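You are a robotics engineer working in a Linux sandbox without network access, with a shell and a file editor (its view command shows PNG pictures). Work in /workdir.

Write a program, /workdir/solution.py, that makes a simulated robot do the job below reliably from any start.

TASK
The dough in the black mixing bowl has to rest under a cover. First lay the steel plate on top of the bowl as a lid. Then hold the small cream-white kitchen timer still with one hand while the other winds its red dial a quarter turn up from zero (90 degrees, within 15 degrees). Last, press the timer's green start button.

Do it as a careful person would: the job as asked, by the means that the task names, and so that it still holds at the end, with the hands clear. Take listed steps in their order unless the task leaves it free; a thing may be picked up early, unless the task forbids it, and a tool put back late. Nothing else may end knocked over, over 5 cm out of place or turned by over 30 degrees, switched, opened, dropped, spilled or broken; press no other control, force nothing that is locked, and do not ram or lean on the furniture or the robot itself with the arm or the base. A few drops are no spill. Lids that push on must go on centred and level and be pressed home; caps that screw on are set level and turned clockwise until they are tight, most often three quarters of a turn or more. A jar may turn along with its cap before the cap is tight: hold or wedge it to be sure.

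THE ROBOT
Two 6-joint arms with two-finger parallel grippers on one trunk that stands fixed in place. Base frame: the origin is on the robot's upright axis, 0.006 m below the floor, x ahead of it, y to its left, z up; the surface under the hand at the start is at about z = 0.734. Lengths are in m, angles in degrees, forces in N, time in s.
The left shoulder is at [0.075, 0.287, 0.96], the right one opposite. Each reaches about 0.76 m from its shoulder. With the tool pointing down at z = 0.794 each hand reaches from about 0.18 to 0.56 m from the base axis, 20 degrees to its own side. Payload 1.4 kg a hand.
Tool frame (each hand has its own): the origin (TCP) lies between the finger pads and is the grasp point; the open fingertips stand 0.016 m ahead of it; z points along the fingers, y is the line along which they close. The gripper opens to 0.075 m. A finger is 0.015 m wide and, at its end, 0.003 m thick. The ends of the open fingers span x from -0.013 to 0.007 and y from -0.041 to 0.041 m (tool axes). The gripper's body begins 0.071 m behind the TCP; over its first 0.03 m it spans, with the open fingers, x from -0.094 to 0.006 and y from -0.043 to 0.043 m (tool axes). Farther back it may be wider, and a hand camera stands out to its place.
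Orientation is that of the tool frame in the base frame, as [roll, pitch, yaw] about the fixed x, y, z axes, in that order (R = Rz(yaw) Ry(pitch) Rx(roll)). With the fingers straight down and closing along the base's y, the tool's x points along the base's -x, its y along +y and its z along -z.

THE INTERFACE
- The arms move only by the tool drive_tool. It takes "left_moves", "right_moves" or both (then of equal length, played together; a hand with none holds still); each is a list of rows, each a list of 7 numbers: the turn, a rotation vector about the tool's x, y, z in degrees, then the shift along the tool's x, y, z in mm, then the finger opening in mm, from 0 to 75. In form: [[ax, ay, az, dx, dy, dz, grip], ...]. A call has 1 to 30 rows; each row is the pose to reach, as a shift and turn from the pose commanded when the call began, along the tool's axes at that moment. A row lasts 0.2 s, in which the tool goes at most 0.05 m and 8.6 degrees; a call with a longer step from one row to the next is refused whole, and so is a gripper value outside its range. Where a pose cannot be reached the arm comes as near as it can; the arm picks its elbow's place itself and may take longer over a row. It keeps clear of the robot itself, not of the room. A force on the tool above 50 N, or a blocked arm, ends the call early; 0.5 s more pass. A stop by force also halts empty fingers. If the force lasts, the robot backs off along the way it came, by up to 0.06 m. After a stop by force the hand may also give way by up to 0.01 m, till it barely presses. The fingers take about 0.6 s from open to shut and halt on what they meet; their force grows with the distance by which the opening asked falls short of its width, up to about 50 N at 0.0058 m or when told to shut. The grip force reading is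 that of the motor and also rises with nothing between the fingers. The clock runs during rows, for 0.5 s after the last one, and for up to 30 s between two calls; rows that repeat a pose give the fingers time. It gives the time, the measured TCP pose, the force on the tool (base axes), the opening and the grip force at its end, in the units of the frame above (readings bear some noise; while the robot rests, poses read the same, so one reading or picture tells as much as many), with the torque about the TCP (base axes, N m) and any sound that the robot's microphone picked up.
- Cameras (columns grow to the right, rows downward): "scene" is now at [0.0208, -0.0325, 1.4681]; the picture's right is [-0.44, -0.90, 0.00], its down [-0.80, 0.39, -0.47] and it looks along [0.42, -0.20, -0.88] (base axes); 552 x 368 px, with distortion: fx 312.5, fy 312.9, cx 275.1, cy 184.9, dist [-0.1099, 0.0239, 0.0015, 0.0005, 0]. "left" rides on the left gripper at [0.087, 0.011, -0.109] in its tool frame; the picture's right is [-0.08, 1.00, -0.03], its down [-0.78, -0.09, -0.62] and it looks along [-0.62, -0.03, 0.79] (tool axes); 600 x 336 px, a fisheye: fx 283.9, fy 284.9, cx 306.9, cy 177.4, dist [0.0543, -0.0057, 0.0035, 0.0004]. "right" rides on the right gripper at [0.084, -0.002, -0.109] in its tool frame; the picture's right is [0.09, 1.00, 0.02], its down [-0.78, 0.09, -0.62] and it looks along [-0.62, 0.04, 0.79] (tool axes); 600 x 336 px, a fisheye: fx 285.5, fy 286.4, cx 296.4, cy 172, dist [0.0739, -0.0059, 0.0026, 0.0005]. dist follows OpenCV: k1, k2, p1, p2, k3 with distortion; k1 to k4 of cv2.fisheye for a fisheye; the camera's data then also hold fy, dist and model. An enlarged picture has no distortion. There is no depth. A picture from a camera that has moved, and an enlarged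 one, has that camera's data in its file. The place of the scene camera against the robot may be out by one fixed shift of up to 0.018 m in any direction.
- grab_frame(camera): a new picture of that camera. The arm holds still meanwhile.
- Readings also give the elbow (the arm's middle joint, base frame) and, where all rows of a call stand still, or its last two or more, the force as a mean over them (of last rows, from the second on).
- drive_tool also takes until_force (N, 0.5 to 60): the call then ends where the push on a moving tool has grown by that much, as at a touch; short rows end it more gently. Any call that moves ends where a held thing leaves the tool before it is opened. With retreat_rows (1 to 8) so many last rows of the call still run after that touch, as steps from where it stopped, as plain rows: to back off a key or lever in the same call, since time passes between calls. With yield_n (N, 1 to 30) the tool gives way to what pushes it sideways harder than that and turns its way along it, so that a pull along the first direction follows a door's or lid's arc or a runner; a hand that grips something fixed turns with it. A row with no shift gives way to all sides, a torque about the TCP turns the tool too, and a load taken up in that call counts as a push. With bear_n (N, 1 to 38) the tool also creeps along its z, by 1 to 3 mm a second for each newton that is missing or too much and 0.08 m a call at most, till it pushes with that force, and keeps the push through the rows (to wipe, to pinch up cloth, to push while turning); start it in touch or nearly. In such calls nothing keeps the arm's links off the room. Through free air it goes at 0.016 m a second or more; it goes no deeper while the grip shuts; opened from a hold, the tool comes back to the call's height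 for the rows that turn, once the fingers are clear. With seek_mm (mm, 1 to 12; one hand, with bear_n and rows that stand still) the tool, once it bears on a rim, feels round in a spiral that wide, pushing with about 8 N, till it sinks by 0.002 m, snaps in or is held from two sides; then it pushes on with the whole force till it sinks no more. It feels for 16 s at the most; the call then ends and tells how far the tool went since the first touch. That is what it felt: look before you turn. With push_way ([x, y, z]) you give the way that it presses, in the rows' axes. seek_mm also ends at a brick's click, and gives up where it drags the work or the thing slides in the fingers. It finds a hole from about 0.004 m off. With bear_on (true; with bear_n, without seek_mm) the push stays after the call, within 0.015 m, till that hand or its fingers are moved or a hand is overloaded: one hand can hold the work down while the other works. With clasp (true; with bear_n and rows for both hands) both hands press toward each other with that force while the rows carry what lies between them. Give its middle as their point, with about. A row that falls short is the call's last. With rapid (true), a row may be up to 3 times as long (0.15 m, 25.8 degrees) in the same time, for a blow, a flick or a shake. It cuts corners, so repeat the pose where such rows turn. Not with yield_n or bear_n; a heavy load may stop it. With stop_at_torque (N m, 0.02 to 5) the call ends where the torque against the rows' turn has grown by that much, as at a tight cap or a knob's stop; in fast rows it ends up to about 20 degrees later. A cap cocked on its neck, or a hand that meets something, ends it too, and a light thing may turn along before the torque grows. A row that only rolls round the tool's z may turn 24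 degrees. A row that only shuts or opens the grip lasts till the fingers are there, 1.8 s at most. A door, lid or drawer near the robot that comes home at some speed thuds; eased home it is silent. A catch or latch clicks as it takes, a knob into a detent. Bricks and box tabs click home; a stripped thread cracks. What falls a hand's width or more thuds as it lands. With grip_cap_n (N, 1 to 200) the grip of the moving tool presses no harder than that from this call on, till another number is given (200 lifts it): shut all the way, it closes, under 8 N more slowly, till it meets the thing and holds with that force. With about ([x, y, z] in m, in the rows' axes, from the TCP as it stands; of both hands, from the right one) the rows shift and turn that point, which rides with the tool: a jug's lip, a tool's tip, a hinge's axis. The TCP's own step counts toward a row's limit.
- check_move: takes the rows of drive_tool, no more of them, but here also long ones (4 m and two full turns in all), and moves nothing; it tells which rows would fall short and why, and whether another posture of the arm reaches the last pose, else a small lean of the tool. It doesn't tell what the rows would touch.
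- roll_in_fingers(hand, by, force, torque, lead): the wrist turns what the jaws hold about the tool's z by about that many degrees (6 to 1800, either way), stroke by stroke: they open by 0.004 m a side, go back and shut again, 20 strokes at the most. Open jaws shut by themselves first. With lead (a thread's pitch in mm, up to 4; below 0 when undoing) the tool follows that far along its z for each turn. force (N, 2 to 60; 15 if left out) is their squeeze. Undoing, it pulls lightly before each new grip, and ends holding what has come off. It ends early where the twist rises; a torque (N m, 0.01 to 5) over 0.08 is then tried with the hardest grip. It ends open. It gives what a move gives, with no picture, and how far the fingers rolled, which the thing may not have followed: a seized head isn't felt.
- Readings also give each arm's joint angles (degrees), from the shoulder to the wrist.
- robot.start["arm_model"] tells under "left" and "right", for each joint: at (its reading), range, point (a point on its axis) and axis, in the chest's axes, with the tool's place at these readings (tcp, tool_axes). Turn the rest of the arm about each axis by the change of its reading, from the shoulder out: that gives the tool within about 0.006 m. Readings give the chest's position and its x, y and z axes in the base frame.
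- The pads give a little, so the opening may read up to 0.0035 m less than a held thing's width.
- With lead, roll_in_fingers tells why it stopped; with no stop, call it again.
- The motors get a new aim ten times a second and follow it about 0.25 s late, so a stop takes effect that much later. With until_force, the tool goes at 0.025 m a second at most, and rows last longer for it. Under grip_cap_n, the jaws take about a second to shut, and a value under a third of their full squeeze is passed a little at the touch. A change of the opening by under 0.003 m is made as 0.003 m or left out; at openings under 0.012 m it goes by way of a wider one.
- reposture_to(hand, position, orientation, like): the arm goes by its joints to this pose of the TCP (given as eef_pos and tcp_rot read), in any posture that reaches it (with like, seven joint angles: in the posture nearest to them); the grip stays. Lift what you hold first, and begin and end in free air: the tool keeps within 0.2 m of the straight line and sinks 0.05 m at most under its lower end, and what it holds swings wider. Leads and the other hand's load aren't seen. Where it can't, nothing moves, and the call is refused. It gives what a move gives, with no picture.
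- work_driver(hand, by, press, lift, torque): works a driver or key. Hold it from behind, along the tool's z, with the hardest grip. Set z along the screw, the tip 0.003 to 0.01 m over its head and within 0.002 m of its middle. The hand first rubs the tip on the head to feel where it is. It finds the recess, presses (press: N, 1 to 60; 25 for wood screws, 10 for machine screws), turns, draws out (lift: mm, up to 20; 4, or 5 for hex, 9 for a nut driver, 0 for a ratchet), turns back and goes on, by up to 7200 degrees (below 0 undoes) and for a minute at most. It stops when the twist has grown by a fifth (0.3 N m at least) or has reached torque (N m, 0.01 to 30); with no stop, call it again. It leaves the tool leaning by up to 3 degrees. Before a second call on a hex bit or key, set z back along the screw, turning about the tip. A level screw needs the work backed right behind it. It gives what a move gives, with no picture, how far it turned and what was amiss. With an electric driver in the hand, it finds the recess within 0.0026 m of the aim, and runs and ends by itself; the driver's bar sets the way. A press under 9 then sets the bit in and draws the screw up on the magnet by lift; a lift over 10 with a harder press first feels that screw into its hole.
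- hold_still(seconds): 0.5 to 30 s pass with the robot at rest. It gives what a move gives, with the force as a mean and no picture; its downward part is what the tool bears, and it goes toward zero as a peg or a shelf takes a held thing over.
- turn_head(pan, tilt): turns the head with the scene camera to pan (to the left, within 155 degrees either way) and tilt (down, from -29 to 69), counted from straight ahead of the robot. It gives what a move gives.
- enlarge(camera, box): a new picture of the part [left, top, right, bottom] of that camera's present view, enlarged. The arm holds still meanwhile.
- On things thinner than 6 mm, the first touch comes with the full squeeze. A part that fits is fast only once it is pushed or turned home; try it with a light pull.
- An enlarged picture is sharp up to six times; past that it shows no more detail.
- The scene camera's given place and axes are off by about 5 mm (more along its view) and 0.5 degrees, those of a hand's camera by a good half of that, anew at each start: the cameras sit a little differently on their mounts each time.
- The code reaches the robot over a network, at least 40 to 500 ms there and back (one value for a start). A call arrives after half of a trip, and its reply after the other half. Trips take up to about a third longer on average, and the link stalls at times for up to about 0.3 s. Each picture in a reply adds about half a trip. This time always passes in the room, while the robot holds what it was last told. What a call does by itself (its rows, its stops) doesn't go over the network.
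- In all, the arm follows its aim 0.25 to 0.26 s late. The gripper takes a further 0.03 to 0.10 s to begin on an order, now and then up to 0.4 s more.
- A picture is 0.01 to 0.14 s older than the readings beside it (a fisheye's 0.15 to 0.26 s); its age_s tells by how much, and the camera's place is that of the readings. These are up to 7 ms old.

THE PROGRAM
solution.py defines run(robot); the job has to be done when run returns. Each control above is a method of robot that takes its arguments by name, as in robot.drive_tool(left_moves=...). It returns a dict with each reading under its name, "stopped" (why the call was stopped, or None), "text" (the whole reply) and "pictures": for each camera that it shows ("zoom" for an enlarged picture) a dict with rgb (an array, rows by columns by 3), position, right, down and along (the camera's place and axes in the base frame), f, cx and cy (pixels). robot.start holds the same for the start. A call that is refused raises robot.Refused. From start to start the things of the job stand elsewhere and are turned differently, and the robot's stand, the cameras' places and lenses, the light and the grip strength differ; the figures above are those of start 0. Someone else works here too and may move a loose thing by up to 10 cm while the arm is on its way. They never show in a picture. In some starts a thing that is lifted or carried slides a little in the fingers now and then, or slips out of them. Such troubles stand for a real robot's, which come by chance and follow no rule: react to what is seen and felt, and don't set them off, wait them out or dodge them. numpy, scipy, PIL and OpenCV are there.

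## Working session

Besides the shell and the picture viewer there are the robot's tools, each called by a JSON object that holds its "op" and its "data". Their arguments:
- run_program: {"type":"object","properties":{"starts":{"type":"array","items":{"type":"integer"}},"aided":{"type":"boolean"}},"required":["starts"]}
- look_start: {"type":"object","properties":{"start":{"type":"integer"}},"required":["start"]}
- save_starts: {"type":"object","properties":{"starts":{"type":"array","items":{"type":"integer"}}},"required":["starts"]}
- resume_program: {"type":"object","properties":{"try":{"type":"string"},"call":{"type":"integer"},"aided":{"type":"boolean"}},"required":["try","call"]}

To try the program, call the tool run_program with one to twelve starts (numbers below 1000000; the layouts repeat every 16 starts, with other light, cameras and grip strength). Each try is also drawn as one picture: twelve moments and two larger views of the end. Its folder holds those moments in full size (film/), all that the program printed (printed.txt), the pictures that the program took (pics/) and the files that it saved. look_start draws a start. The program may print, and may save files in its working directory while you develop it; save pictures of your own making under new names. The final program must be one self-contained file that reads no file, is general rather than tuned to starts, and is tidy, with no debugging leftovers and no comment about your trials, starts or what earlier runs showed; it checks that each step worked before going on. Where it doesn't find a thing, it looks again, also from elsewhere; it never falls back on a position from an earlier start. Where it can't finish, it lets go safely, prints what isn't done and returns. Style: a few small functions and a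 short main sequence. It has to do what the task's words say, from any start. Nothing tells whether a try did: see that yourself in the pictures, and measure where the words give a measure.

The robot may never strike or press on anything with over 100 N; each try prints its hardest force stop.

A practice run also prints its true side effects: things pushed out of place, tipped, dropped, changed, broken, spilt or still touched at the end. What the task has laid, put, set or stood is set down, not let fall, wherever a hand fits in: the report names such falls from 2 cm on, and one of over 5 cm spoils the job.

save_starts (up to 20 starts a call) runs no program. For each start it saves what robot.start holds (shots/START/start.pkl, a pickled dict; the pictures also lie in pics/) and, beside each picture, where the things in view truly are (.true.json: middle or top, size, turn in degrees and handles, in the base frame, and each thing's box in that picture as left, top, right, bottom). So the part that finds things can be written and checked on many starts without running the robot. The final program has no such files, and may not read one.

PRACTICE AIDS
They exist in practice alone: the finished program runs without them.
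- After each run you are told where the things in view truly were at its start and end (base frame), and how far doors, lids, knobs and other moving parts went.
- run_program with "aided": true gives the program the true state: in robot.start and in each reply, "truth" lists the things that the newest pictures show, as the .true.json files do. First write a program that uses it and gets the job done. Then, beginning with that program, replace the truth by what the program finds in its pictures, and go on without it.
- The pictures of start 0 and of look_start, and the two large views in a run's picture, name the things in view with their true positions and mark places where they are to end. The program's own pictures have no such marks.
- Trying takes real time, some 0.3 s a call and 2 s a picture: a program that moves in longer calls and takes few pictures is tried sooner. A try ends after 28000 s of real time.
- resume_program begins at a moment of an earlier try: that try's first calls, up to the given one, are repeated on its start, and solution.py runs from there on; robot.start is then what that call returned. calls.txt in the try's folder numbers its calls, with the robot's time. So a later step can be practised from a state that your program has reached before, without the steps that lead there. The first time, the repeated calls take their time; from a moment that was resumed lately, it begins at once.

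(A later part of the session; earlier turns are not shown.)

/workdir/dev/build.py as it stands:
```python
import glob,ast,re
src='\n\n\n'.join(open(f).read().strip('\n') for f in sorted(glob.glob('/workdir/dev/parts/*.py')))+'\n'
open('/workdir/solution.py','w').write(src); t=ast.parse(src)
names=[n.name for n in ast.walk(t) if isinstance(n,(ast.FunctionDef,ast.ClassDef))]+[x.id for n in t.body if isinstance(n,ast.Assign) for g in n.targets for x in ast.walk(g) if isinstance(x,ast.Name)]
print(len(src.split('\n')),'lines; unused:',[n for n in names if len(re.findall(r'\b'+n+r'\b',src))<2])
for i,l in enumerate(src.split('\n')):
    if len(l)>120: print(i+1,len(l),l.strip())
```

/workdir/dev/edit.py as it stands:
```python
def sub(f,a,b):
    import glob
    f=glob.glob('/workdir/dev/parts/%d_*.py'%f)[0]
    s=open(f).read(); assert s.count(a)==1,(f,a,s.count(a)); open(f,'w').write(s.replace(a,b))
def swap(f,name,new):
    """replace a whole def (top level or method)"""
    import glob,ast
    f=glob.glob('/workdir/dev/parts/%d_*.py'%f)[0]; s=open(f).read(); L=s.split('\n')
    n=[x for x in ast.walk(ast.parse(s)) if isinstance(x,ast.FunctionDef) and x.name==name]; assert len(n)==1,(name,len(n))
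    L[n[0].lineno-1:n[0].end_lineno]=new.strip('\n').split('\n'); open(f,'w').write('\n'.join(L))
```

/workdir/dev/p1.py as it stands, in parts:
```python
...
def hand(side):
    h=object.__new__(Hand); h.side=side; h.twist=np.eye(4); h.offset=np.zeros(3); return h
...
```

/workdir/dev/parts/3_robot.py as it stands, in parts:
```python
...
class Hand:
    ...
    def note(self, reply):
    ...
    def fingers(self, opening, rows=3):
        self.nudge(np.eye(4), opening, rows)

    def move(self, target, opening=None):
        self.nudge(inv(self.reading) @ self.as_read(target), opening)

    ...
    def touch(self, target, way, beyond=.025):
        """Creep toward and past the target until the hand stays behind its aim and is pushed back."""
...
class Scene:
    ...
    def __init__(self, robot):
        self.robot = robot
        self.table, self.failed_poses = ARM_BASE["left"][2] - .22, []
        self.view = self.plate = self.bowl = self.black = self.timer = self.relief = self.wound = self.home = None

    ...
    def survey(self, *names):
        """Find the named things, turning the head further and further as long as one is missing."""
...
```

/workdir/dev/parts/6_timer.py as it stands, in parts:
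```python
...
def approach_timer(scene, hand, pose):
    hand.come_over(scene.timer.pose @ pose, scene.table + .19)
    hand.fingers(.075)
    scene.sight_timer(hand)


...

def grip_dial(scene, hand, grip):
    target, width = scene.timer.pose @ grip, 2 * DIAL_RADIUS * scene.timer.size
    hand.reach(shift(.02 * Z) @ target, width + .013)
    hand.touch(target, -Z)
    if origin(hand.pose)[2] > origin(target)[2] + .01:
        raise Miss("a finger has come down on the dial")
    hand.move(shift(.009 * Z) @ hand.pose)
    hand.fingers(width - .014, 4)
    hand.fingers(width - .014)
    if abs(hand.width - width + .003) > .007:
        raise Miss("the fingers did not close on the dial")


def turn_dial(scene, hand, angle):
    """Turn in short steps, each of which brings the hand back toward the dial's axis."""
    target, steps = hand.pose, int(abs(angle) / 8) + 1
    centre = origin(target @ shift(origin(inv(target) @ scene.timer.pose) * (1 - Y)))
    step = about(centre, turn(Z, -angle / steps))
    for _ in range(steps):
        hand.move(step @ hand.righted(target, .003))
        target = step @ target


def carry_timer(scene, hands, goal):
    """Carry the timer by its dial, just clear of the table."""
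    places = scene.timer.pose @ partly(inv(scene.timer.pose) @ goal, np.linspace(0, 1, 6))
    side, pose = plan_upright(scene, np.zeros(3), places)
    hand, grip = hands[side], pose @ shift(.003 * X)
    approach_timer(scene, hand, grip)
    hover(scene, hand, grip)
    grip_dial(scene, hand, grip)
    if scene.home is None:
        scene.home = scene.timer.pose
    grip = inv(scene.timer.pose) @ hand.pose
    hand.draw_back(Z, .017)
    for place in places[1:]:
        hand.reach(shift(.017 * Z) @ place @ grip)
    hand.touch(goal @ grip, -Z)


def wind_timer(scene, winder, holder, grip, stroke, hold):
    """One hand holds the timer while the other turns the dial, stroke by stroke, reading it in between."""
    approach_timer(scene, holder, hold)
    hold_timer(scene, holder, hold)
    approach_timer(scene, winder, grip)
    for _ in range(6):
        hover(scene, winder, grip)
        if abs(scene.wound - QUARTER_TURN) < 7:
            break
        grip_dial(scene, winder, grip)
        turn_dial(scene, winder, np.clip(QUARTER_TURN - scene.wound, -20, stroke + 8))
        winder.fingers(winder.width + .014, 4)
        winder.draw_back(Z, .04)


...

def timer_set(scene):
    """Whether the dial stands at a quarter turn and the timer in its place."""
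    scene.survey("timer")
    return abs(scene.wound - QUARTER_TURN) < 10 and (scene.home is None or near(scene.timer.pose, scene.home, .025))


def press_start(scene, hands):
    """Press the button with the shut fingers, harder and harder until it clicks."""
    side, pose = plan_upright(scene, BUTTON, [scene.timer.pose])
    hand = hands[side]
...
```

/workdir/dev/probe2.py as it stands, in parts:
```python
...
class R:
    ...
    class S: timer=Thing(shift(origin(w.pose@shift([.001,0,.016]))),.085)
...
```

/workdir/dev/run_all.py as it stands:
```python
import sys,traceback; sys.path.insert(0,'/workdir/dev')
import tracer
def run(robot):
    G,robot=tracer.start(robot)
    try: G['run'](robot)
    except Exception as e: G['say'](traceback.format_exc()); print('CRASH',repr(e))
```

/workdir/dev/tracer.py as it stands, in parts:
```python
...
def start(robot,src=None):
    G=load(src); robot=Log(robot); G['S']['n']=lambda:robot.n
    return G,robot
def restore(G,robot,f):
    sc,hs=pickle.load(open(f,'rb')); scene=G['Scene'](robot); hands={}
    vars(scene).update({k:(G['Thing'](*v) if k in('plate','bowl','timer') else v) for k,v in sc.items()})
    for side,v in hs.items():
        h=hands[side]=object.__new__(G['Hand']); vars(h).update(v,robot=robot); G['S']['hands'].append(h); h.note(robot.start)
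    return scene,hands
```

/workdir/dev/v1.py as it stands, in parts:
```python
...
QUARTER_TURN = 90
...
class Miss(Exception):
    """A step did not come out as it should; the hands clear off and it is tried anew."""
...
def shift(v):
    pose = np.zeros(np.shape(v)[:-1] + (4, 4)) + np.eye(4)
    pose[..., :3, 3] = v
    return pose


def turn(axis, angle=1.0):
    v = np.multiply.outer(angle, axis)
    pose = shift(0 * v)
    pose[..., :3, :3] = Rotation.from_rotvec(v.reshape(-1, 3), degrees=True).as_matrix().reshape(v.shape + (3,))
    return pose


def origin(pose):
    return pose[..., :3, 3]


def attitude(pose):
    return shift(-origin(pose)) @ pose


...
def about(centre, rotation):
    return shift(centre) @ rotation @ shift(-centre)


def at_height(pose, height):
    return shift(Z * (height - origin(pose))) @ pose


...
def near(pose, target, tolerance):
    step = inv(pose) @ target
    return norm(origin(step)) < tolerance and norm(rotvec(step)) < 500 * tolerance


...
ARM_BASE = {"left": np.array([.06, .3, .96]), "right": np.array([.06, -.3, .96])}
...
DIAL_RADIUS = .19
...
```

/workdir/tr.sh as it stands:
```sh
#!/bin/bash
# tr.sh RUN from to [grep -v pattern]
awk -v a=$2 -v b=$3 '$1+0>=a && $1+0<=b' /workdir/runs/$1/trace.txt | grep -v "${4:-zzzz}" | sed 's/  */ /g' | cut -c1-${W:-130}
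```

{"op": "resume_program", "data": {"try": "025_start1613", "call": 114, "aided": true}}

```text
start 1613: the program ran to its end; ended at 131 s after 16 calls; force stops 0; side effects: timer is still touched; timer dial is still touched; picture: runs/029_start1613/film.png
truly, at the start (base frame, m): steel plate middle [0.4, -0.172, 0.734], turned 136.0 degrees; mixing bowl middle [0.667, 0.028, 0.771], turned -85.0 degrees; kitchen timer middle [0.355, 0.177, 0.734], turned 113.0 degrees; timer dial middle [0.377, 0.17, 0.753], turned to 0.0 degrees (shut 0.0, open 180.0); timer start button middle [0.363, 0.206, 0.748], slid to -0.0 (shut 0.0, open 0.002); onion dough middle [0.664, 0.036, 0.755]
truly, at the end (base frame, m): steel plate middle [0.666, 0.027, 0.825], turned 177.0 degrees; mixing bowl middle [0.666, 0.029, 0.771], turned -85.0 degrees; kitchen timer middle [0.357, 0.178, 0.736], turned 112.0 degrees; timer dial middle [0.378, 0.17, 0.755], turned to 51.5 degrees (shut 0.0, open 180.0); timer start button middle [0.364, 0.206, 0.75], slid to -0.0 (shut 0.0, open 0.002); bamboo mat strip middle [0.659, 0.11, 0.724], turned to -0.0 degrees (shut -100.0, open 100.0); bamboo mat strip middle [0.662, 0.112, 0.727], turned to -0.2 degrees (shut -10.0, open 270.0); bamboo mat strip middle [0.682, 0.076, 0.724], turned to -0.0 degrees (shut -100.0, open 100.0); bamboo mat strip middle [0.685, 0.078, 0.726], turned to 0.2 degrees (shut -100.0, open 100.0); bamboo mat strip middle [0.706, 0.046, 0.726], turned to 0.0 degrees (shut -100.0, open 100.0); bamboo mat middle [0.706, 0.041, 0.724], turned -85.0 degrees; bamboo mat strip middle [0.728, 0.013, 0.727], turned to 0.0 degrees (shut -100.0, open 100.0); bamboo mat strip middle [0.73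, 0.005, 0.724], turned to 0.0 degrees (shut -100.0, open 100.0); bamboo mat strip middle [0.75, -0.021, 0.727], turned to -0.0 degrees (shut -100.0, open 100.0); bamboo mat strip middle [0.752, -0.029, 0.724], turned to -0.0 degrees (shut -100.0, open 100.0)
truly, parts that move: timer dial turns from 0 (shut) to 180 (open) degrees: 0 at the start, 0 to 51.5 on the way, 51.5 at the end; timer start button slides from 0 (shut) to 2 (open) mm: -0 at the start, -0 to -0 on the way, -0 at the end; bamboo mat strip turns from -100 (shut) to 100 (open) degrees: -0 at the start, -0 to -0 on the way, -0 at the end; bamboo mat strip turns from -10 (shut) to 270 (open) degrees: -0.2 at the start, -0.2 to -0.2 on the way, -0.2 at the end; bamboo mat strip turns from -100 (shut) to 100 (open) degrees: -0 at the start, -0 to -0 on the way, -0 at the end; bamboo mat strip turns from -100 (shut) to 100 (open) degrees: 0.2 at the start, 0.2 to 0.2 on the way, 0.2 at the end; bamboo mat strip turns from -100 (shut) to 100 (open) degrees: 0 at the start, 0 to 0 on the way, 0 at the end; bamboo mat strip turns from -100 (shut) to 100 (open) degrees: 0 at the start, 0 to 0 on the way, 0 at the end
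 r [333.2 137.5 757.5] F[ 0.5  3.  15.4] Tz 0.11 l [377.8 174.3 758.1] F[ 0.3 -0.2 -0.4] Tz -0.01 yaw 113.0 0 [0.1, [0.0, 180.0]]
open r [333.4 137.5 757.5] F[-0.1  2.2 14.9] Tz 0.07 l [376.5 169.5 758.7] F[-0.8  0.1  2. ] Tz -0.01 yaw 113.0 0 [0.1, [0.0, 180.0]]
up r [333.4 137.5 757.5] F[ 0.9  3.  15.2] Tz 0.05 l [376.3 169.9 758.9] F[-0.7  0.3 -1.7] Tz 0.01 yaw 113.0 0 [0.1, [0.0, 180.0]]
up r [333.4 137.5 757.5] F[ 1.   2.5 15.8] Tz 0.02 l [375.2 170.9 758.5] F[-1.2 -0.8 -2.6] Tz -0.01 yaw 113.0 0 [0.1, [0.0, 180.0]]
up r [333.4 137.5 757.5] F[ 0.8  2.9 15.5] Tz -0.04 l [370.5 173.  759.3] F[-0.5  0.4 -3.5] Tz 0.0 yaw 113.0 0 [0.0, [0.0, 180.0]]
up r [333.4 137.5 757.5] F[ 0.3  3.1 16.4] Tz -0.06 l [375.1 172.  763. ] F[-2.1  0.6 -2.4] Tz 0.05 yaw 113.0 0 [0.0, [0.0, 180.0]]
shut r [333.3 137.1 757.5] F[ 0.   2.6 16.1] Tz -0.05 l [375.7 173.9 763.2] F[0.1 0.1 0.5] Tz -0.02 yaw 113.0 0 [0.0, [0.0, 180.0]]
shut r [333.3 137.1 757.5] F[-0.2  1.9 15.4] Tz -0.02 l [375.7 173.9 763.2] F[1.  0.7 0.1] Tz -0.01 yaw 113.0 0 [0.0, [0.0, 180.0]]
turn r [333.3 137.  757.5] F[-0.1  2.1 16. ] Tz -0.02 l [376.  173.8 763.3] F[ 0.2  1.  -0.3] Tz 0.07 yaw 112.0 0 [6.4, [0.0, 180.0]]
turn r [333.3 136.8 757.3] F[ 0.4  1.7 15.9] Tz -0.05 l [376.4 174.3 762.9] F[ 1.7 -0.2  0.1] Tz 0.14 yaw 112.0 0 [13.9, [0.0, 180.0]]
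turn r [333.2 136.7 757.4] F[-0.6  1.9 16.7] Tz -0.02 l [376.8 174.3 763.3] F[-1.   0.9 -0.1] Tz 0.08 yaw 112.0 1 [21.6, [0.0, 180.0]]
turn r [333.1 136.6 757.6] F[-1.2  0.9 16.3] Tz -0.02 l [377.1 174.7 763.8] F[-1.   0.5  0. ] Tz 0.05 yaw 112.0 1 [29.0, [0.0, 180.0]]
turn r [333.  136.5 757.8] F[-1.4  1.3 16.5] Tz -0.08 l [377.4 174.5 764.5] F[-2.7  1.7 -0.6] Tz 0.12 yaw 112.0 1 [36.7, [0.0, 180.0]]
turn r [332.8 136.4 757.8] F[-1.   0.9 17.9] Tz -0.09 l [378.3 175.5 764.8] F[-0.7  1.  -0.3] Tz 0.07 yaw 112.0 2 [44.5, [0.0, 180.0]]
turn r [332.8 136.4 757.8] F[-0.8  0.6 16.1] Tz -0.07 l [378.  174.5 765.5] F[ 0.1 -0.3 -2.3] Tz 0.1 yaw 112.0 2 [51.5, [0.0, 180.0]]
```

```bash
cd /workdir/dev && python3 - <<'E'
from edit import *
swap(3,'reach','''
    def reach(self, target, opening=None, tolerance=.003, tries=3):
        """Move, then make up for what the soft joints leave undone."""
        for _ in range(tries):
            self.move(target, opening)
            if near(self.pose, target, tolerance):
                break
''')
sub(3,'''self.table, self.failed_poses = ARM_BASE["left"][2] - .22, []''','''self.table, self.failed_poses, self.timer_carried = ARM_BASE["left"][2] - .22, [], False''')
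swap(6,'grip_dial','''
def grip_dial(scene, hand, grip):
    """Feel for the timer's face and take the dial just above it: tips that rub on it turn the case along."""
    target, width = scene.timer.pose @ grip, 2 * DIAL_RADIUS * scene.timer.size
    hand.reach(shift(.02 * Z) @ target, width + .013)
    hand.touch(target, -Z)
    height = origin(hand.pose)[2]
    if height > origin(target)[2] + .01:
        raise Miss("a finger has come down on the dial")
    hand.move(shift(.009 * Z) @ hand.pose)
    hand.reach(at_height(target, height + .005), tolerance=.0015, tries=7)
    hand.fingers(width - .014, 4)
    hand.fingers(width - .014)
    if abs(hand.width - width + .003) > .007:
        raise Miss("the fingers did not close on the dial")
''')
sub(6,'''    step = about(centre, turn(Z, -angle / steps))
''','''    step = about(centre, turn(Z, -angle / steps))
    hand.move(shift(-.005 * Z) @ target)
''')
sub(6,'''    if scene.home is None:
        scene.home = scene.timer.pose
''','''    scene.timer_carried = True
''')
sub(6,'''    approach_timer(scene, winder, grip)
    for _ in range(6):
''','''    pinned = holder.pose
    approach_timer(scene, winder, grip)
    for _ in range(6):
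        holder.note(scene.robot.hold_still(seconds=.5))
        if not near(holder.pose, pinned, .012):
            raise Miss("the timer has slid from under the hand that holds it")
''')
swap(6,'timer_set','''
def timer_set(scene):
    """Whether the dial stands at a quarter turn, and the timer as it stood before the robot carried or turned it."""
    scene.survey("timer")
    pose = scene.timer.pose
    if not scene.timer_carried:
        scene.home = shift(origin(pose)) @ attitude(pose if scene.home is None else scene.home)
    return abs(scene.wound - QUARTER_TURN) < 10 and near(pose, scene.home, .035)
''')
E
cd .. && python3 dev/build.py && cp dev/run_all.py solution.py
```

```text
1018 lines; unused: ['run']
```

{"op": "run_program", "data": {"starts": [1613,33,23,28,1609,20], "aided": true}}

```text
start 1613: the program ran to its end; ended at 216 s after 213 calls; force stops 0; side effects: none; picture: runs/030_start1613/film.png
truly, at the start (base frame, m): steel plate middle [0.4, -0.172, 0.734], turned 136.0 degrees; mixing bowl middle [0.667, 0.028, 0.771], turned -85.0 degrees; kitchen timer middle [0.355, 0.177, 0.734], turned 113.0 degrees; timer dial middle [0.377, 0.17, 0.753], turned to 0.0 degrees (shut 0.0, open 180.0); timer start button middle [0.363, 0.206, 0.748], slid to -0.0 (shut 0.0, open 0.002); onion dough middle [0.664, 0.036, 0.755]
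truly, at the end (base frame, m): steel plate middle [0.669, 0.026, 0.825], turned 177.0 degrees; mixing bowl middle [0.662, 0.032, 0.771], turned -85.0 degrees; kitchen timer middle [0.356, 0.175, 0.734], turned 113.0 degrees; timer dial middle [0.378, 0.168, 0.753], turned to 90.0 degrees (shut 0.0, open 180.0); timer start button middle [0.364, 0.204, 0.748], slid to -0.0 (shut 0.0, open 0.002)
truly, parts that move: timer dial turns from 0 (shut) to 180 (open) degrees: 0 at the start, 0 to 90.4 on the way, 90 at the end; timer start button slides from 0 (shut) to 2 (open) mm: -0 at the start, -0 to 2 on the way, -0 at the end; bamboo mat strip turns from -100 (shut) to 100 (open) degrees: 0 at the start, 0 to 0 on the way, -0 at the end; bamboo mat strip turns from -10 (shut) to 270 (open) degrees: -0.2 at the start, -0.3 to -0.2 on the way, -0.2 at the end; bamboo mat strip turns from -100 (shut) to 100 (open) degrees: -0 at the start, -0 to -0 on the way, -0 at the end; bamboo mat strip turns from -100 (shut) to 100 (open) degrees: 0.2 at the start, 0.2 to 0.3 on the way, 0.2 at the end; bamboo mat strip turns from -100 (shut) to 100 (open) degrees: 0 at the start, 0 to 0.1 on the way, 0 at the end; bamboo mat strip turns from -10 (shut) to 270 (open) degrees: -0.1 at the start, -0.1 to -0.1 on the way, -0.1 at the end
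Done.

start 33: the program ran to its end; ended at 287 s after 257 calls; force stops 0; side effects: none; picture: runs/030_start33/film.png
truly, at the start (base frame, m): steel plate middle [0.358, -0.128, 0.741], turned -82.0 degrees; mixing bowl middle [0.69, -0.018, 0.779], turned -90.0 degrees; kitchen timer middle [0.522, 0.144, 0.74], turned -6.0 degrees; timer dial middle [0.505, 0.128, 0.758], turned to 0.0 degrees (shut 0.0, open 180.0); timer start button middle [0.545, 0.122, 0.752], slid to -0.0 (shut 0.0, open 0.002)
truly, at the end (base frame, m): steel plate middle [0.691, -0.017, 0.835], turned -131.0 degrees; mixing bowl middle [0.691, -0.018, 0.779], turned -90.0 degrees; kitchen timer middle [0.517, 0.146, 0.74], turned -6.0 degrees; timer dial middle [0.5, 0.13, 0.758], turned to 90.0 degrees (shut 0.0, open 180.0); timer start button middle [0.54, 0.124, 0.752], slid to -0.0 (shut 0.0, open 0.002)
truly, parts that move: timer dial turns from 0 (shut) to 180 (open) degrees: 0 at the start, 0 to 90 on the way, 90 at the end; timer start button slides from 0 (shut) to 2 (open) mm: -0 at the start, -0 to 1.8 on the way, -0 at the end; bamboo mat strip turns from -10 (shut) to 270 (open) degrees: -0.1 at the start, -0.1 to -0.1 on the way, -0.1 at the end; bamboo mat strip turns from -100 (shut) to 100 (open) degrees: -0 at the start, -0 to -0 on the way, -0 at the end; bamboo mat strip turns from -100 (shut) to 100 (open) degrees: 0.2 at the start, 0.2 to 0.2 on the way, 0.2 at the end; bamboo mat strip turns from -100 (shut) to 100 (open) degrees: -0.1 at the start, -0.1 to -0.1 on the way, -0.1 at the end; bamboo mat strip turns from -100 (shut) to 100 (open) degrees: -0.1 at the start, -0.1 to -0.1 on the way, -0.1 at the end; bamboo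 mat strip turns from -100 (shut) to 100 (open) degrees: 0.1 at the start, 0.1 to 0.1 on the way, 0.1 at the end
Done.

start 23: the program ran to its end; ended at 272 s after 248 calls; force stops 0; side effects: none; picture: runs/030_start23/film.png
truly, at the start (base frame, m): steel plate middle [0.383, -0.102, 0.726], turned -107.0 degrees; mixing bowl middle [0.694, -0.011, 0.763], turned -92.0 degrees; kitchen timer middle [0.447, 0.17, 0.726], turned 89.0 degrees; timer dial middle [0.462, 0.157, 0.744], turned to 0.0 degrees (shut 0.0, open 180.0); timer start button middle [0.463, 0.191, 0.739], slid to -0.0 (shut 0.0, open 0.002); bamboo mat strip middle [0.516, -0.347, 0.719], turned to -0.1 degrees (shut -10.0, open 270.0); bamboo mat strip middle [0.516, -0.347, 0.716], turned to 0.0 degrees (shut -100.0, open 100.0); bamboo mat strip middle [0.554, -0.348, 0.719], turned to 0.1 degrees (shut -100.0, open 100.0); bamboo mat strip middle [0.594, -0.349, 0.719], turned to -0.0 degrees (shut -100.0, open 100.0); bamboo mat strip middle [0.634, -0.35, 0.719], turned to 0.0 degrees (shut -100.0, open 100.0); small wooden spoon middle [0.624, -0.254, 0.725], turned -52.0 degrees
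truly, at the end (base frame, m): steel plate middle [0.692, -0.012, 0.816], turned -149.0 degrees; mixing bowl middle [0.693, -0.012, 0.762], turned -93.0 degrees; kitchen timer middle [0.467, 0.099, 0.726], turned 95.0 degrees; timer dial middle [0.483, 0.087, 0.744], turned to 90.0 degrees (shut 0.0, open 180.0); timer start button middle [0.481, 0.121, 0.739], slid to -0.0 (shut 0.0, open 0.002)
truly, parts that move: timer dial turns from 0 (shut) to 180 (open) degrees: 0 at the start, 0 to 90.6 on the way, 90 at the end; timer start button slides from 0 (shut) to 2 (open) mm: -0 at the start, -0 to 1.9 on the way, -0 at the end; bamboo mat strip turns from -10 (shut) to 270 (open) degrees: -0.1 at the start, -0.1 to -0.1 on the way, -0.1 at the end; bamboo mat strip turns from -100 (shut) to 100 (open) degrees: 0 at the start, 0 to 0 on the way, 0 at the end; bamboo mat strip turns from -100 (shut) to 100 (open) degrees: 0.1 at the start, 0.1 to 0.1 on the way, 0.1 at the end; bamboo mat strip turns from -100 (shut) to 100 (open) degrees: -0 at the start, -0 to -0 on the way, -0 at the end; bamboo mat strip turns from -100 (shut) to 100 (open) degrees: 0 at the start, 0 to 0 on the way, 0 at the end; bamboo mat strip turns from -100 (shut) to 100 (open) degrees: -0 at the start, -0 to -0 on the way, -0 at the end
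the timer is not where it was
Done.

start 28: the program ran to its end; ended at 215 s after 203 calls; force stops 0; side effects: none; picture: runs/030_start28/film.png
truly, at the start (base frame, m): steel plate middle [0.435, -0.256, 0.76], turned -158.0 degrees; mixing bowl middle [0.703, -0.048, 0.798], turned -96.0 degrees; kitchen timer middle [0.432, -0.058, 0.76], turned 131.0 degrees; timer dial middle [0.453, -0.058, 0.78], turned to 0.0 degrees (shut 0.0, open 180.0); timer start button middle [0.43, -0.029, 0.774], slid to -0.0 (shut 0.0, open 0.002); bamboo mat strip middle [0.553, -0.348, 0.752], turned to -0.1 degrees (shut -10.0, open 270.0); bamboo mat strip middle [0.553, -0.348, 0.75], turned to 0.0 degrees (shut -100.0, open 100.0); bamboo mat strip middle [0.591, -0.36, 0.752], turned to 0.1 degrees (shut -100.0, open 100.0); bamboo mat strip middle [0.632, -0.373, 0.752], turned to 0.0 degrees (shut -100.0, open 100.0); small wooden spoon middle [0.681, -0.254, 0.759], turned -16.0 degrees; bamboo mat strip middle [0.672, -0.386, 0.752], turned to 0.0 degrees (shut -100.0, open 100.0)
truly, at the end (base frame, m): steel plate middle [0.707, -0.044, 0.854], turned 180.0 degrees; mixing bowl middle [0.703, -0.048, 0.798], turned -96.0 degrees; kitchen timer middle [0.432, -0.058, 0.76], turned 132.0 degrees; timer dial middle [0.454, -0.058, 0.78], turned to 90.0 degrees (shut 0.0, open 180.0); timer start button middle [0.43, -0.03, 0.774], slid to -0.0 (shut 0.0, open 0.002)
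truly, parts that move: timer dial turns from 0 (shut) to 180 (open) degrees: 0 at the start, 0 to 90 on the way, 90 at the end; timer start button slides from 0 (shut) to 2 (open) mm: -0 at the start, -0 to 2.1 on the way, -0 at the end; bamboo mat strip turns from -10 (shut) to 270 (open) degrees: -0.1 at the start, -0.1 to -0.1 on the way, -0.1 at the end; bamboo mat strip turns from -100 (shut) to 100 (open) degrees: 0 at the start, 0 to 0 on the way, 0 at the end; bamboo mat strip turns from -100 (shut) to 100 (open) degrees: 0.1 at the start, 0.1 to 0.1 on the way, 0.1 at the end; bamboo mat strip turns from -100 (shut) to 100 (open) degrees: 0 at the start, 0 to 0 on the way, 0 at the end; bamboo mat strip turns from -100 (shut) to 100 (open) degrees: 0 at the start, 0 to 0 on the way, 0 at the end; bamboo mat strip turns from -100 (shut) to 100 (open) degrees: -0 at the start, -0 to -0 on the way, -0 at the end
Done.

start 1609: the program ran to its end; ended at 377 s after 381 calls; force stops 0; side effects: none; picture: runs/030_start1609/film.png
truly, at the start (base frame, m): steel plate middle [0.494, 0.4, 0.797], turned -85.0 degrees; mixing bowl middle [0.559, 0.72, 0.837], turned -44.0 degrees; kitchen timer middle [0.296, 0.536, 0.796], turned -43.0 degrees; timer dial middle [0.272, 0.533, 0.816], turned to 0.0 degrees (shut 0.0, open 180.0); timer start button middle [0.301, 0.505, 0.81], slid to -0.0 (shut 0.0, open 0.002)
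truly, at the end (base frame, m): steel plate middle [0.569, 0.728, 0.897], turned -8.0 degrees; mixing bowl middle [0.559, 0.72, 0.837], turned -44.0 degrees; kitchen timer middle [0.285, 0.535, 0.796], turned -40.0 degrees; timer dial middle [0.261, 0.531, 0.816], turned to 90.0 degrees (shut 0.0, open 180.0); timer start button middle [0.292, 0.504, 0.81], slid to -0.0 (shut 0.0, open 0.002)
truly, parts that move: timer dial turns from 0 (shut) to 180 (open) degrees: 0 at the start, 0 to 90.2 on the way, 90 at the end; timer start button slides from 0 (shut) to 2 (open) mm: -0 at the start, -0 to 1.3 on the way, -0 at the end; bamboo mat strip turns from -10 (shut) to 270 (open) degrees: -0.1 at the start, -0.1 to -0.1 on the way, -0.1 at the end; bamboo mat strip turns from -100 (shut) to 100 (open) degrees: -0 at the start, -0 to -0 on the way, -0 at the end; bamboo mat strip turns from -100 (shut) to 100 (open) degrees: 0 at the start, -0.1 to 0 on the way, 0 at the end; bamboo mat strip turns from -10 (shut) to 270 (open) degrees: -0.2 at the start, -0.2 to -0.2 on the way, -0.2 at the end; bamboo mat strip turns from -100 (shut) to 100 (open) degrees: -0 at the start, -0.1 to -0 on the way, -0 at the end; bamboo mat strip turns from -100 (shut) to 100 (open) degrees: 0.2 at the start, 0.2 to 0.3 on the way, 0.2 at the end
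the plate is not where it was
the left arm stopped: stopped in row 4 (left hand): the held thing left the tool; the commanded pose is now the measured one
Done.

start 20: the program ran to its end; ended at 298 s after 235 calls; force stops 0; side effects: none; picture: runs/030_start20/film.png
truly, at the start (base frame, m): steel plate middle [0.467, -0.085, 0.719], turned -65.0 degrees; mixing bowl middle [0.69, 0.112, 0.755], turned -84.0 degrees; kitchen timer middle [0.473, 0.16, 0.718], turned 9.0 degrees; timer dial middle [0.461, 0.141, 0.736], turned to 0.0 degrees (shut 0.0, open 180.0); timer start button middle [0.499, 0.146, 0.731], slid to -0.0 (shut 0.0, open 0.002); onion dough middle [0.687, 0.119, 0.74]; bamboo mat strip middle [0.681, 0.192, 0.71], turned to 0.0 degrees (shut -100.0, open 100.0); bamboo mat strip middle [0.683, 0.193, 0.712], turned to -0.2 degrees (shut -10.0, open 270.0); bamboo mat strip middle [0.704, 0.159, 0.71], turned to -0.0 degrees (shut -100.0, open 100.0); bamboo mat strip middle [0.706, 0.16, 0.712], turned to 0.1 degrees (shut -100.0, open 100.0)
truly, at the end (base frame, m): steel plate middle [0.695, 0.11, 0.809], turned -23.0 degrees; mixing bowl middle [0.69, 0.112, 0.755], turned -84.0 degrees; kitchen timer middle [0.478, 0.158, 0.718], turned 10.0 degrees; timer dial middle [0.466, 0.138, 0.736], turned to 90.0 degrees (shut 0.0, open 180.0); timer start button middle [0.504, 0.144, 0.731], slid to -0.0 (shut 0.0, open 0.002)
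truly, parts that move: timer dial turns from 0 (shut) to 180 (open) degrees: 0 at the start, 0 to 92.7 on the way, 90 at the end; timer start button slides from 0 (shut) to 2 (open) mm: -0 at the start, -0 to 1.2 on the way, -0 at the end; bamboo mat strip turns from -100 (shut) to 100 (open) degrees: 0 at the start, 0 to 0 on the way, 0 at the end; bamboo mat strip turns from -10 (shut) to 270 (open) degrees: -0.2 at the start, -0.2 to -0.2 on the way, -0.2 at the end; bamboo mat strip turns from -100 (shut) to 100 (open) degrees: -0 at the start, -0 to -0 on the way, -0 at the end; bamboo mat strip turns from -100 (shut) to 100 (open) degrees: 0.1 at the start, 0.1 to 0.3 on the way, 0.2 at the end; bamboo mat strip turns from -10 (shut) to 270 (open) degrees: -0.1 at the start, -0.1 to -0.1 on the way, -0.1 at the end; bamboo mat strip turns from -100 (shut) to 100 (open) degrees: 0 at the start, 0 to 0 on the way, 0 at the end
Done.
```

```bash
cd /workdir && python3 dev/holds.py 030; for r in 030_start1613 030_start33; do grep -B10 -m1 '== grip_dial' runs/$r/trace.txt | sed 's/  */ /g' | cut -c1-80; done; for d in runs/030_*; do echo -n "$(basename $d):$(grep -c '== press_start' $d/trace.txt) "; done; echo;  for d in runs/025_*; do echo -n "$(basename $d):$(grep -c hold_still $d/calls.txt) "; done; echo; grep -n -E 'plate-seat|!!|lay |survey|== ' runs/030_start1609/trace.txt | sed 's/  */ /g' | cut -d: -f2- | cut -c1-150 | head -30
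```

```text
030_1609 r  63  yaw -1 dial 0.0 89.3 move 0 hmove 0.2 Fz 14..15 Tz 0.12 Fw 6 z 0..5
030_1613 r  45  yaw -1 dial -0.0 90.4 move 1 hmove 0.4 Fz 16..18 Tz 0.15 Fw 6 z -0..2
030_20 l  35  yaw 0 dial 0.3 52.2 move 0 hmove 0.2 Fz 19..20 Tz 0.10 Fw 11 z -1..1
030_20 l  35  yaw 0 dial 53.0 92.7 move 0 hmove 0.2 Fz 19..21 Tz 0.10 Fw 14 z 1..6
030_23 r  45  yaw -1 dial 0.0 52.8 move 1 hmove 0.5 Fz 15..16 Tz 0.16 Fw 12 z -0..1
030_23 r  45  yaw 0 dial 52.8 90.6 move 1 hmove 0.2 Fz 16..17 Tz 0.14 Fw 6 z -2..0
030_28 l  55  yaw 0 dial 0.0 88.1 move 0 hmove 0.2 Fz 14..17 Tz 0.13 Fw 8 z -0..3
030_33 l  45  yaw 0 dial 0.0 51.7 move 1 hmove 0.6 Fz 17..19 Tz 0.14 Fw 15 z -1..2
030_33 l  45  yaw -1 dial 52.1 88.8 move 1 hmove 0.7 Fz 17..18 Tz 0.13 Fw 10 z -0..1
125 touch l [387.4 174. 758.3] F [-1.9 0.6 6.5] w 45.0 
126 touch l [387.6 174.2 758.1] F [-3.7 0.7 9.4] w 44.8 
126 touched [ 0.6 -1.4 2.9]
127 grip_dial l [387.7 174.2 758.5] F [-0.1 0.6 2.1] w 44.8 
128 reach l [387.7 174.2 758.7] F [ 1.9 -1.3 -1.2] w 45.0 
129 reach l [380.9 177. 759.2] F [-1.5 0.2 -2.7] w 45.0 
130 reach l [385.2 176. 762.9] F [ 0.2 -0.9 -1.8] w 45.0 
131 reach l [387.5 174.9 764. ] F [ 0.7 0. -1.5] w 45.0 
132 fingers l [387.6 175.2 764. ] F [ 0.7 -1.6 0.1] w 28.3 
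133 fingers l [387.6 175.2 764. ] F [ 0.6 -0.9 -0.5] w 28.3 
133 == grip_dial None
125 grip_dial r [515.5 123.5 760.3] F [1.3 2.7 1.2] w 46.5 
126 reach r [515.3 123.5 760.8] F [ 4.4 5.3 -0.2] w 46.5 
127 reach r [515.4 123.1 761. ] F [ 5.3 5.2 -1.5] w 46.5 
128 reach r [513. 120.4 761.3] F [-3.4 -2.5 -0.6] w 46.5 
129 reach r [512.6 120.3 761.8] F [ 6.8 5.5 -1.6] w 46.5 
130 reach r [511.7 120.5 761.4] F [-4. -2.1 -0.7] w 46.5 
131 reach r [513.6 121. 762.5] F [ 0.8 0.3 -2.2] w 46.5 
132 reach r [515.5 122.1 765.6] F [ 4.5 4.2 -1.6] w 46.5 
133 fingers r [515.9 122.5 766.9] F [-1.2 -0.4 0.7] w 29.9 
134 fingers r [515.9 122.5 767. ] F [-1.4 0.8 -0.4] w 29.9 
134 == grip_dial None
030_start1609:1 030_start1613:1 030_start20:1 030_start23:1 030_start28:1 030_start33:1 
025_start1608:4 025_start1609:4 025_start1610:4 025_start1611:4 025_start1612:4 025_start1613:4 025_start1614:4 025_start1615:4 
9 survey plate [529.4 418.1 765.9] 123.1 bowl [600.5 769.6 846.3] 101.2 timer [288.8 563.4 764.2] 94.0 wound -1 tilt 0.0
9 == bowl_covered False
16 !! take_plate Miss the plate is not where it was
26 survey plate [520.2 331.2 804.9] 117.0 bowl [571.7 735.2 878.2] 96.2 timer [275.3 539.2 800.2] 89.3 wound -1 tilt 0.4
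28 survey plate [520.2 331.2 804.9] 117.0 bowl [571.8 734.8 878.4] 96.4 timer [275.3 539.2 800.2] 89.3 wound -1 tilt 0.4
28 == bowl_covered False
47 == take_plate 
50 plate-seat [ -50.3 -399.9 -47.4] tilt 1.5
52 lay 0.29 az 28 slope 0
55 plate-seat [ -6. -10.7 39.5] tilt 5.3
56 lay 0.24 az 24 slope 0
68 plate-seat [5. 6.4 2. ] tilt 3.9
69 lay 0.29 az 24 slope 0
84 plate-seat [-0.3 3.2 2. ] tilt 1.0
84 == seat_plate None
96 survey plate [580.9 741.6 903.4] 117.1 bowl [572.3 735.4 877.9] 96.5 timer [275.6 539.6 799.6] 89.4 wound -1 tilt 0.4
97 == bowl_covered True
99 survey plate [580.9 741.6 903.4] 117.1 bowl [572.3 735.4 877.9] 96.5 timer [275.3 539.2 799.9] 89.4 wound 0 tilt 0.4
99 == timer_set False
124 == grip_dial None
129 !! carry_timer Miss the left arm stopped: stopped in row 4 (left hand): the held thing left the tool; the commanded pose is now the measured one
138 survey plate [580.9 741.6 903.4] 117.1 bowl [572.3 735.4 877.9] 96.5 timer [302.4 509.7 799.6] 89.4 wound 1 tilt 0.4
138 == timer_set False
158 == grip_dial None
179 == carry_timer None
195 survey plate [580.9 741.6 903.4] 117.1 bowl [572.3 735.4 877.9] 96.5 timer [462.9 355.3 799.6] 89.4 wound 0 tilt 0.4
195 == timer_set False
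218 == hold_timer None
242 == grip_dial None
255 == turn_dial None 90
```

```bash
cd /workdir && cat dev/seat.py; python3 dev/seat.py 030 019 016 2>&1 | cut -c1-200 | head -60; ./tr.sh 030_start1609 80 95
```

```text
# true plate against the bowl (radial, tangential, height over seat, tilt) at each look / release in aided runs
import sys,glob,re; from base import *
for d in sorted(sum([glob.glob('/workdir/runs/'+a) for a in sys.argv[1:]],[])):
    L=readlog(d); T=open(d+'/trace.txt').read().split('\n'); bowl=None; rel={}
    for n,name,kw,r in L:
        bowl=truth(r,'mixing bowl') or bowl; p=truth(r,'steel plate')
        if p and bowl:
            v=(np.array(p['centre'])-bowl['centre'])*1000; rel[n]='%d,%d,%d t%s'%(v[0],v[1],1000*(p['centre'][2]-p['size'][2]/2-bowl['foot_top_z'][1]),p['tilt'])
    print(d[14:]); last=''
    for l in T:
        if not l or not l[0].isdigit(): continue
        n=int(l.split()[0])
        if 'plate-seat' in l:
            v=[float(x) for x in re.findall(r'-?\d+\.\d*',l)]
            if abs(v[0])+abs(v[1])<120: print('   ',n,'rest' if 'touched' in last else 'air ','seen %d,%d,%d t%d'%tuple(np.round(v)),' true',rel.get(n))
        if '== seat_plate' in l: print('      release',[rel.get(n+k) for k in(1,3,5,9,13)])
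        if 'bowl_covered' in l and n>30: print('   ',l,rel.get(n))
        if ' fit ' not in l: last=l
80 touch l [474.5 676.4 903.5] F [2.7 4.2 0.8] w 2.9 
81 touch l [474.7 676.2 903.2] F [-2.9 -2. -2.2] w 2.9 
82 touch l [475.1 676.3 903. ] F [-8.6 -9. -3.6] w 2.9 
83 touch l [475.2 676.7 902.9] F [-3. -1.5 -1.1] w 2.9 
83 touched [2.1 0.1 1.6]
84 fit 19 q 0.60 k 1.00 d [-9.3 -5.5 5.9] [0. 0.1 0. ] tilt 1.0
84 plate-seat [-0.3 3.2 2. ] tilt 1.0
84 learn left [ -1.6 10.8 -21.2] [-3.6 -2.9 -0.1]
84 == seat_plate None
85 fingers l [477.4 683.5 905.2] F [4. 6.4 1.2] w 18.2 
86 draw_back l [476.2 682.5 902.9] F [2.7 3.9 0.4] w 18.2 
87 draw_back l [475.5 681.8 902.6] F [ 0.6 1.2 -0.4] w 18.2 
88 draw_back l [474.9 681.6 904.2] F [-4.9 -5.5 -3.8] w 18.2 
89 draw_back l [475.2 681.8 907.7] F [-1.4 -1.3 -1.8] w 18.2 
90 draw_back l [475.3 680.9 909.9] F [-0.1 -0.7 -3.7] w 18.2 
91 draw_back l [474.1 682.3 912.5] F [ 0.4 0. -1.1] w 18.2 
92 draw_back l [453.1 669.8 959.2] F [ 4.7 5.2 -0.3] w 18.2 
93 park l [445. 665.6 974.5] F [-2.4 -3.6 -3. ] w 18.2 
94 swing l [ 61. 520.7 1021.1] F [1.5 3.5 2.1] w 18.2 
```

```bash
cd /workdir && python3 dev/seat.py '030*' '021*' '019*' '016*' 2>&1 | grep -v ' air ' | cut -c1-160 | awk '/^0/{if(a)print a; a=$0; next} /rest/{r=$0} /release/{a=a" |"r; sub(/ +release/,""); a=a" |"$0} END{print a}' | sed "s/  */ /g; s/'//g; s/start//"; ./tr.sh 030_start1609 69 79;  ./tr.sh 030_start1613 42 70 fit
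```

```text
016_20 | 93 rest seen -2,-3,2 t4 true -5,-3,3 t3 | [-6,-3,0 t0, -6,-3,0 t0, -6,-3,0 t0, -6,-3,0 t0, -6,-3,0 t0]
016_22 | 70 rest seen -2,3,2 t5 true 6,3,0 t1 | [2,5,0 t0, 2,5,0 t0, 2,5,0 t0, 2,5,0 t0, 2,5,0 t0]
016_23 | 72 rest seen -4,-1,2 t2 true -5,0,2 t2 | [-5,-1,0 t0, -5,-1,0 t0, -6,-2,0 t0, -9,-2,0 t0, -9,-2,0 t0] | 123 rest seen -2,-3,2 t4 true -2,-2,2 t2 | [-2,-2,0 t0, -2,-2,0 t0, -6,-4,0 t0, -8,-5,0 t0, -8,-5,0 t0] | 178 rest seen -3,-1,2 t3 true -4,0,2 t2 | [-4,0,0 t0, -4,0,0 t0, -6,-2,0 t0, -9,-4,0 t0, -9,-4,0 t0] | 252 rest seen 0,0,2 t1 true 2,1,0 t1 | [5,3,0 t0, 5,3,0 t0, 5,3,0 t0, 5,3,0 t0, 5,3,0 t0]
016_24 | 51 rest seen -3,1,2 t4 true 3,-1,1 t1 | [4,-1,0 t0, 4,-1,0 t0, 2,-1,0 t0, 1,-1,0 t0, 1,-1,0 t0]
016_27 | 127 rest seen -3,-3,2 t4 true -4,-1,3 t2 | [4,2,0 t0, 4,2,0 t0, 4,2,0 t0, 4,2,0 t0, 4,2,0 t0]
016_28 | 96 rest seen 2,1,2 t3 true 2,2,2 t2 | [4,3,0 t0, 4,3,0 t0, 4,3,0 t0, 4,3,0 t0, 4,3,0 t0]
016_29 | 72 rest seen 2,4,2 t3 true 1,5,3 t2 | [1,5,0 t0, 1,5,0 t0, 1,5,0 t0, 1,5,0 t0, 1,5,0 t0]
016_31 | 54 rest seen 3,1,2 t4 true 6,2,2 t1 | [6,2,0 t0, 6,2,0 t0, 6,2,0 t0, 6,2,0 t0, 6,2,0 t0]
016_62 | 67 rest seen -2,-2,2 t0 true -2,-1,0 t0 | [10,-1,0 t0, 10,-1,0 t0, 10,-1,0 t0, 10,-1,0 t0, 10,-1,0 t0]
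019_32 | 65 rest seen 2,2,2 t3 true -2,2,4 t3 | [-1,2,0 t0, -1,2,0 t0, -1,2,0 t0, -1,2,0 t0, -1,2,0 t0]
019_33 | 69 rest seen 2,-3,2 t3 true 5,0,1 t1 | [6,1,0 t0, 6,1,0 t0, 6,1,0 t0, 6,1,0 t0, 6,1,0 t0]
019_34 | 51 rest seen 0,1,2 t4 true -1,0,3 t3 | [-1,1,0 t0, -1,1,0 t0, -1,1,0 t0, -1,1,0 t0, -1,1,0 t0]
019_37 | 60 rest seen -2,2,2 t3 true -5,4,3 t3 | [-5,4,0 t0, -5,4,0 t0, -5,4,0 t0, -7,3,0 t0, -7,3,0 t0]
019_51 | 124 rest seen 3,1,2 t1 true 7,-1,2 t2 | [16,-4,0 t0, 16,-4,0 t0, 16,-4,0 t0, 16,-4,0 t0, 16,-4,0 t0] | 182 rest seen 3,1,2 t2 true 4,2,2 t2 | [4,2,0 t0, 5,1,0 t0, 5,1,0 t0, 5,1,0 t0, 5,1,0 t0]
019_57 | 53 rest seen 2,3,2 t2 true 5,5,0 t1 | [5,4,0 t0, 5,4,0 t0, 5,4,0 t0, 3,3,0 t0, 3,3,0 t0]
019_58 | 67 rest seen 0,-2,2 t1 true 2,1,0 t0 | [3,1,0 t0, 3,1,0 t0, 3,1,0 t0, 3,1,0 t0, 3,1,0 t0]
019_78 | 105 rest seen 6,-5,2 t2 true 6,-6,1 t1 | [6,-6,0 t0, 7,-6,0 t0, 7,-6,0 t0, 7,-8,0 t0, 7,-8,0 t0]
021_1601 | 52 rest seen 2,4,2 t2 true 0,3,2 t2 | [-2,2,0 t0, -2,2,0 t0, -2,1,0 t0, -4,0,0 t0, -4,0,0 t0]
021_1602 | 76 rest seen -3,0,2 t4 true 1,-3,0 t1 | [2,-3,0 t0, 2,-3,0 t0, 2,-3,0 t0, 2,-3,0 t0, 2,-3,0 t0]
030_1609 | 84 rest seen 0,3,2 t1 true 4,7,2 t1 | [9,8,0 t0, 9,8,0 t0, 9,8,0 t0, 9,8,0 t0, 9,8,0 t0]
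030_1613 | 73 rest seen -2,0,2 t3 true 6,-6,0 t0 | [7,-6,0 t0, 7,-6,0 t0, 7,-6,0 t0, 7,-6,0 t0, 7,-6,0 t0]
030_20 | 49 rest seen 4,1,2 t4 true 4,-1,3 t2 | [5,-2,0 t0, 5,-2,0 t0, 5,-2,0 t0, 5,-2,0 t0, 5,-2,0 t0]
030_23 | 56 rest seen 3,0,2 t4 true 6,3,1 t2 | [6,3,0 t0, 6,3,0 t0, 4,2,0 t0, -1,0,0 t0, -1,0,0 t0]
030_28 | 56 rest seen 1,1,2 t3 true 3,4,1 t1 | [3,4,0 t0, 4,4,0 t0, 4,4,0 t0, 4,4,0 t0, 4,4,0 t0]
030_33 | 70 rest seen 2,1,2 t3 true 4,2,2 t1 | [3,1,0 t0, 2,0,0 t0, 0,0,0 t0, 0,0,0 t0, 0,0,0 t0]
69 seat_plate l [468.6 673. 906.6] F [-6.5 -7.5 -3.3] w 2.9 
69 lay 0.29 az 24 slope 0
70 reach l [469.2 676.2 911.9] F [-9.3 -8.6 -5.1] w 2.9 
71 reach l [470.6 674.9 913. ] F [-5.2 -5.3 -3.6] w 2.9 
72 reach l [473. 676.3 913.7] F [ 5. 6.9 -1.3] w 2.9 
73 touch l [473.3 675.9 911.8] F [ 8.6 10.8 -0.1] w 2.9 
74 touch l [473.5 677. 909.9] F [ 8.3 11. 0.4] w 2.9 
75 touch l [474.3 677.8 908.2] F [4.2 5.5 0.2] w 2.9 
76 touch l [475.6 678.3 907. ] F [7.1 8.5 0.4] w 2.9 
77 touch l [475.2 678.9 904.8] F [5.2 7.6 0.3] w 2.9 
78 touch l [475.1 678.5 903.4] F [6. 6.7 0.2] w 2.9 
79 touch l [473.9 677.5 903.5] F [-5.4 -8.2 -3.2] w 2.9 
42 reach l [601.1 87.9 852.8] F [ 3.1 0.5 -0.3] w 2.3 
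43 touch l [599.8 87.3 848.5] F [ 7.9 -0.2 -0.2] w 2.3 
44 touch l [600.3 87. 845.3] F [-0.5 0.4 -0.9] w 2.3 
45 touch l [601.5 86.9 844. ] F [ 4.6 -1.9 0.5] w 2.3 
46 touch l [602.1 85.9 842.6] F [ 3.8 -1. 1.4] w 2.3 
47 touch l [603. 84.6 840.3] F [-6.8 1.9 -0.8] w 2.3 
48 touch l [602.7 84.6 840. ] F [-9.6 2.7 -0.6] w 2.3 
49 touch l [602.8 85.5 840. ] F [-3.8 1.5 -1.5] w 2.3 
50 touch l [602.3 85.2 839.6] F [-0.2 0.5 0.1] w 2.3 
51 touch l [603. 87.1 839.6] F [-0.3 -0.3 -0.2] w 2.3 
52 touch l [602.9 87.6 839.6] F [ 3.2 -0.5 0.2] w 2.3 
53 touch l [602.2 86.9 838.9] F [ 2.5 -1.1 0.8] w 2.3 
53 touched [ 3.3 -1.8 6.3]
54 plate-seat [14.7 -2. 2. ] tilt 2.0
54 learn left [16.1 8.6 -7.3] [-1.4 -2.8 -0. ]
55 seat_plate l [605.7 91.3 836.4] F [ 1.2 -0.1 -3.9] w 2.3 
55 lay 0.13 az -36 slope 0
56 reach l [593.9 92.9 842.5] F [ 2.9 0. -2.9] w 2.3 
57 reach l [590.7 93. 846.4] F [ 9.7 -0.9 -3.1] w 2.3 
58 reach l [595.5 90. 850.8] F [-3.2 1.9 -5.4] w 2.3 
59 touch l [603.5 87.9 852. ] F [ 5.9 -2.2 -0.7] w 2.3 
60 touch l [601.6 88.4 848.7] F [ 2.8 -1.6 -1. ] w 2.3 
61 touch l [599.9 88.3 847.2] F [-2.2 0.5 -2.8] w 2.3 
62 touch l [599.9 87.9 847.2] F [-0.4 1. -1.6] w 2.3 
63 touch l [601.3 88.2 847.8] F [ 4.1 -0.1 0. ] w 2.3 
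64 touch l [600.2 87.4 845.2] F [-2.6 1.1 -0.5] w 2.3 
65 touch l [600.1 87.7 843.5] F [ 0.9 0.4 -0.1] w 2.3 
66 touch l [599.4 88.1 837.6] F [-11.4 3.1 -0.9] w 2.3 
67 touch l [600.3 86.8 836.7] F [-10.4 2.5 -0.4] w 2.3 
68 touch l [601.1 86.9 836.7] F [-1.5 0.7 0.5] w 2.3 
69 touch l [601.9 87.1 835.9] F [-0.3 0. 0.4] w 2.3 
70 touch l [602.8 85.5 833.7] F [ 3.1 -1.8 1. ] w 2.3 
```

```bash
cd /workdir && cat dev/run_wind.py; ls runs/030_start1613/state*; S=$(grep -m1 'timer_set False' runs/030_start1613/trace.txt | cut -d' ' -f1); echo $S; cat > solution.py <<E
import sys,traceback; sys.path.insert(0,'/workdir/dev')
import tracer
def run(robot):
    G,robot=tracer.start(robot)
    scene,hands=tracer.restore(G,robot,'/workdir/runs/030_start1613/state$S.pkl')
    scene.home=scene.timer.pose
    print(G['achieve'](scene,hands,G['set_timer'],G['timer_set']),G['achieve'](scene,hands,G['press_start'],G['timer_running']))
E
```

```text
import sys,traceback; sys.path.insert(0,'/workdir/dev')
import tracer
def run(robot):
    G,robot=tracer.start(robot)
    try:
        scene,hands=tracer.restore(G,robot,open('/workdir/dev/from.txt').read().strip())
        G['set_timer'](scene,hands); G['clear_off'](hands); scene.survey('timer')
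    except Exception as e: G['say'](traceback.format_exc()); print('CRASH',repr(e))
runs/030_start1613/state178.pkl
runs/030_start1613/state180.pkl
runs/030_start1613/state209.pkl
runs/030_start1613/state85.pkl
runs/030_start1613/state88.pkl
runs/030_start1613/state9.pkl
88
```

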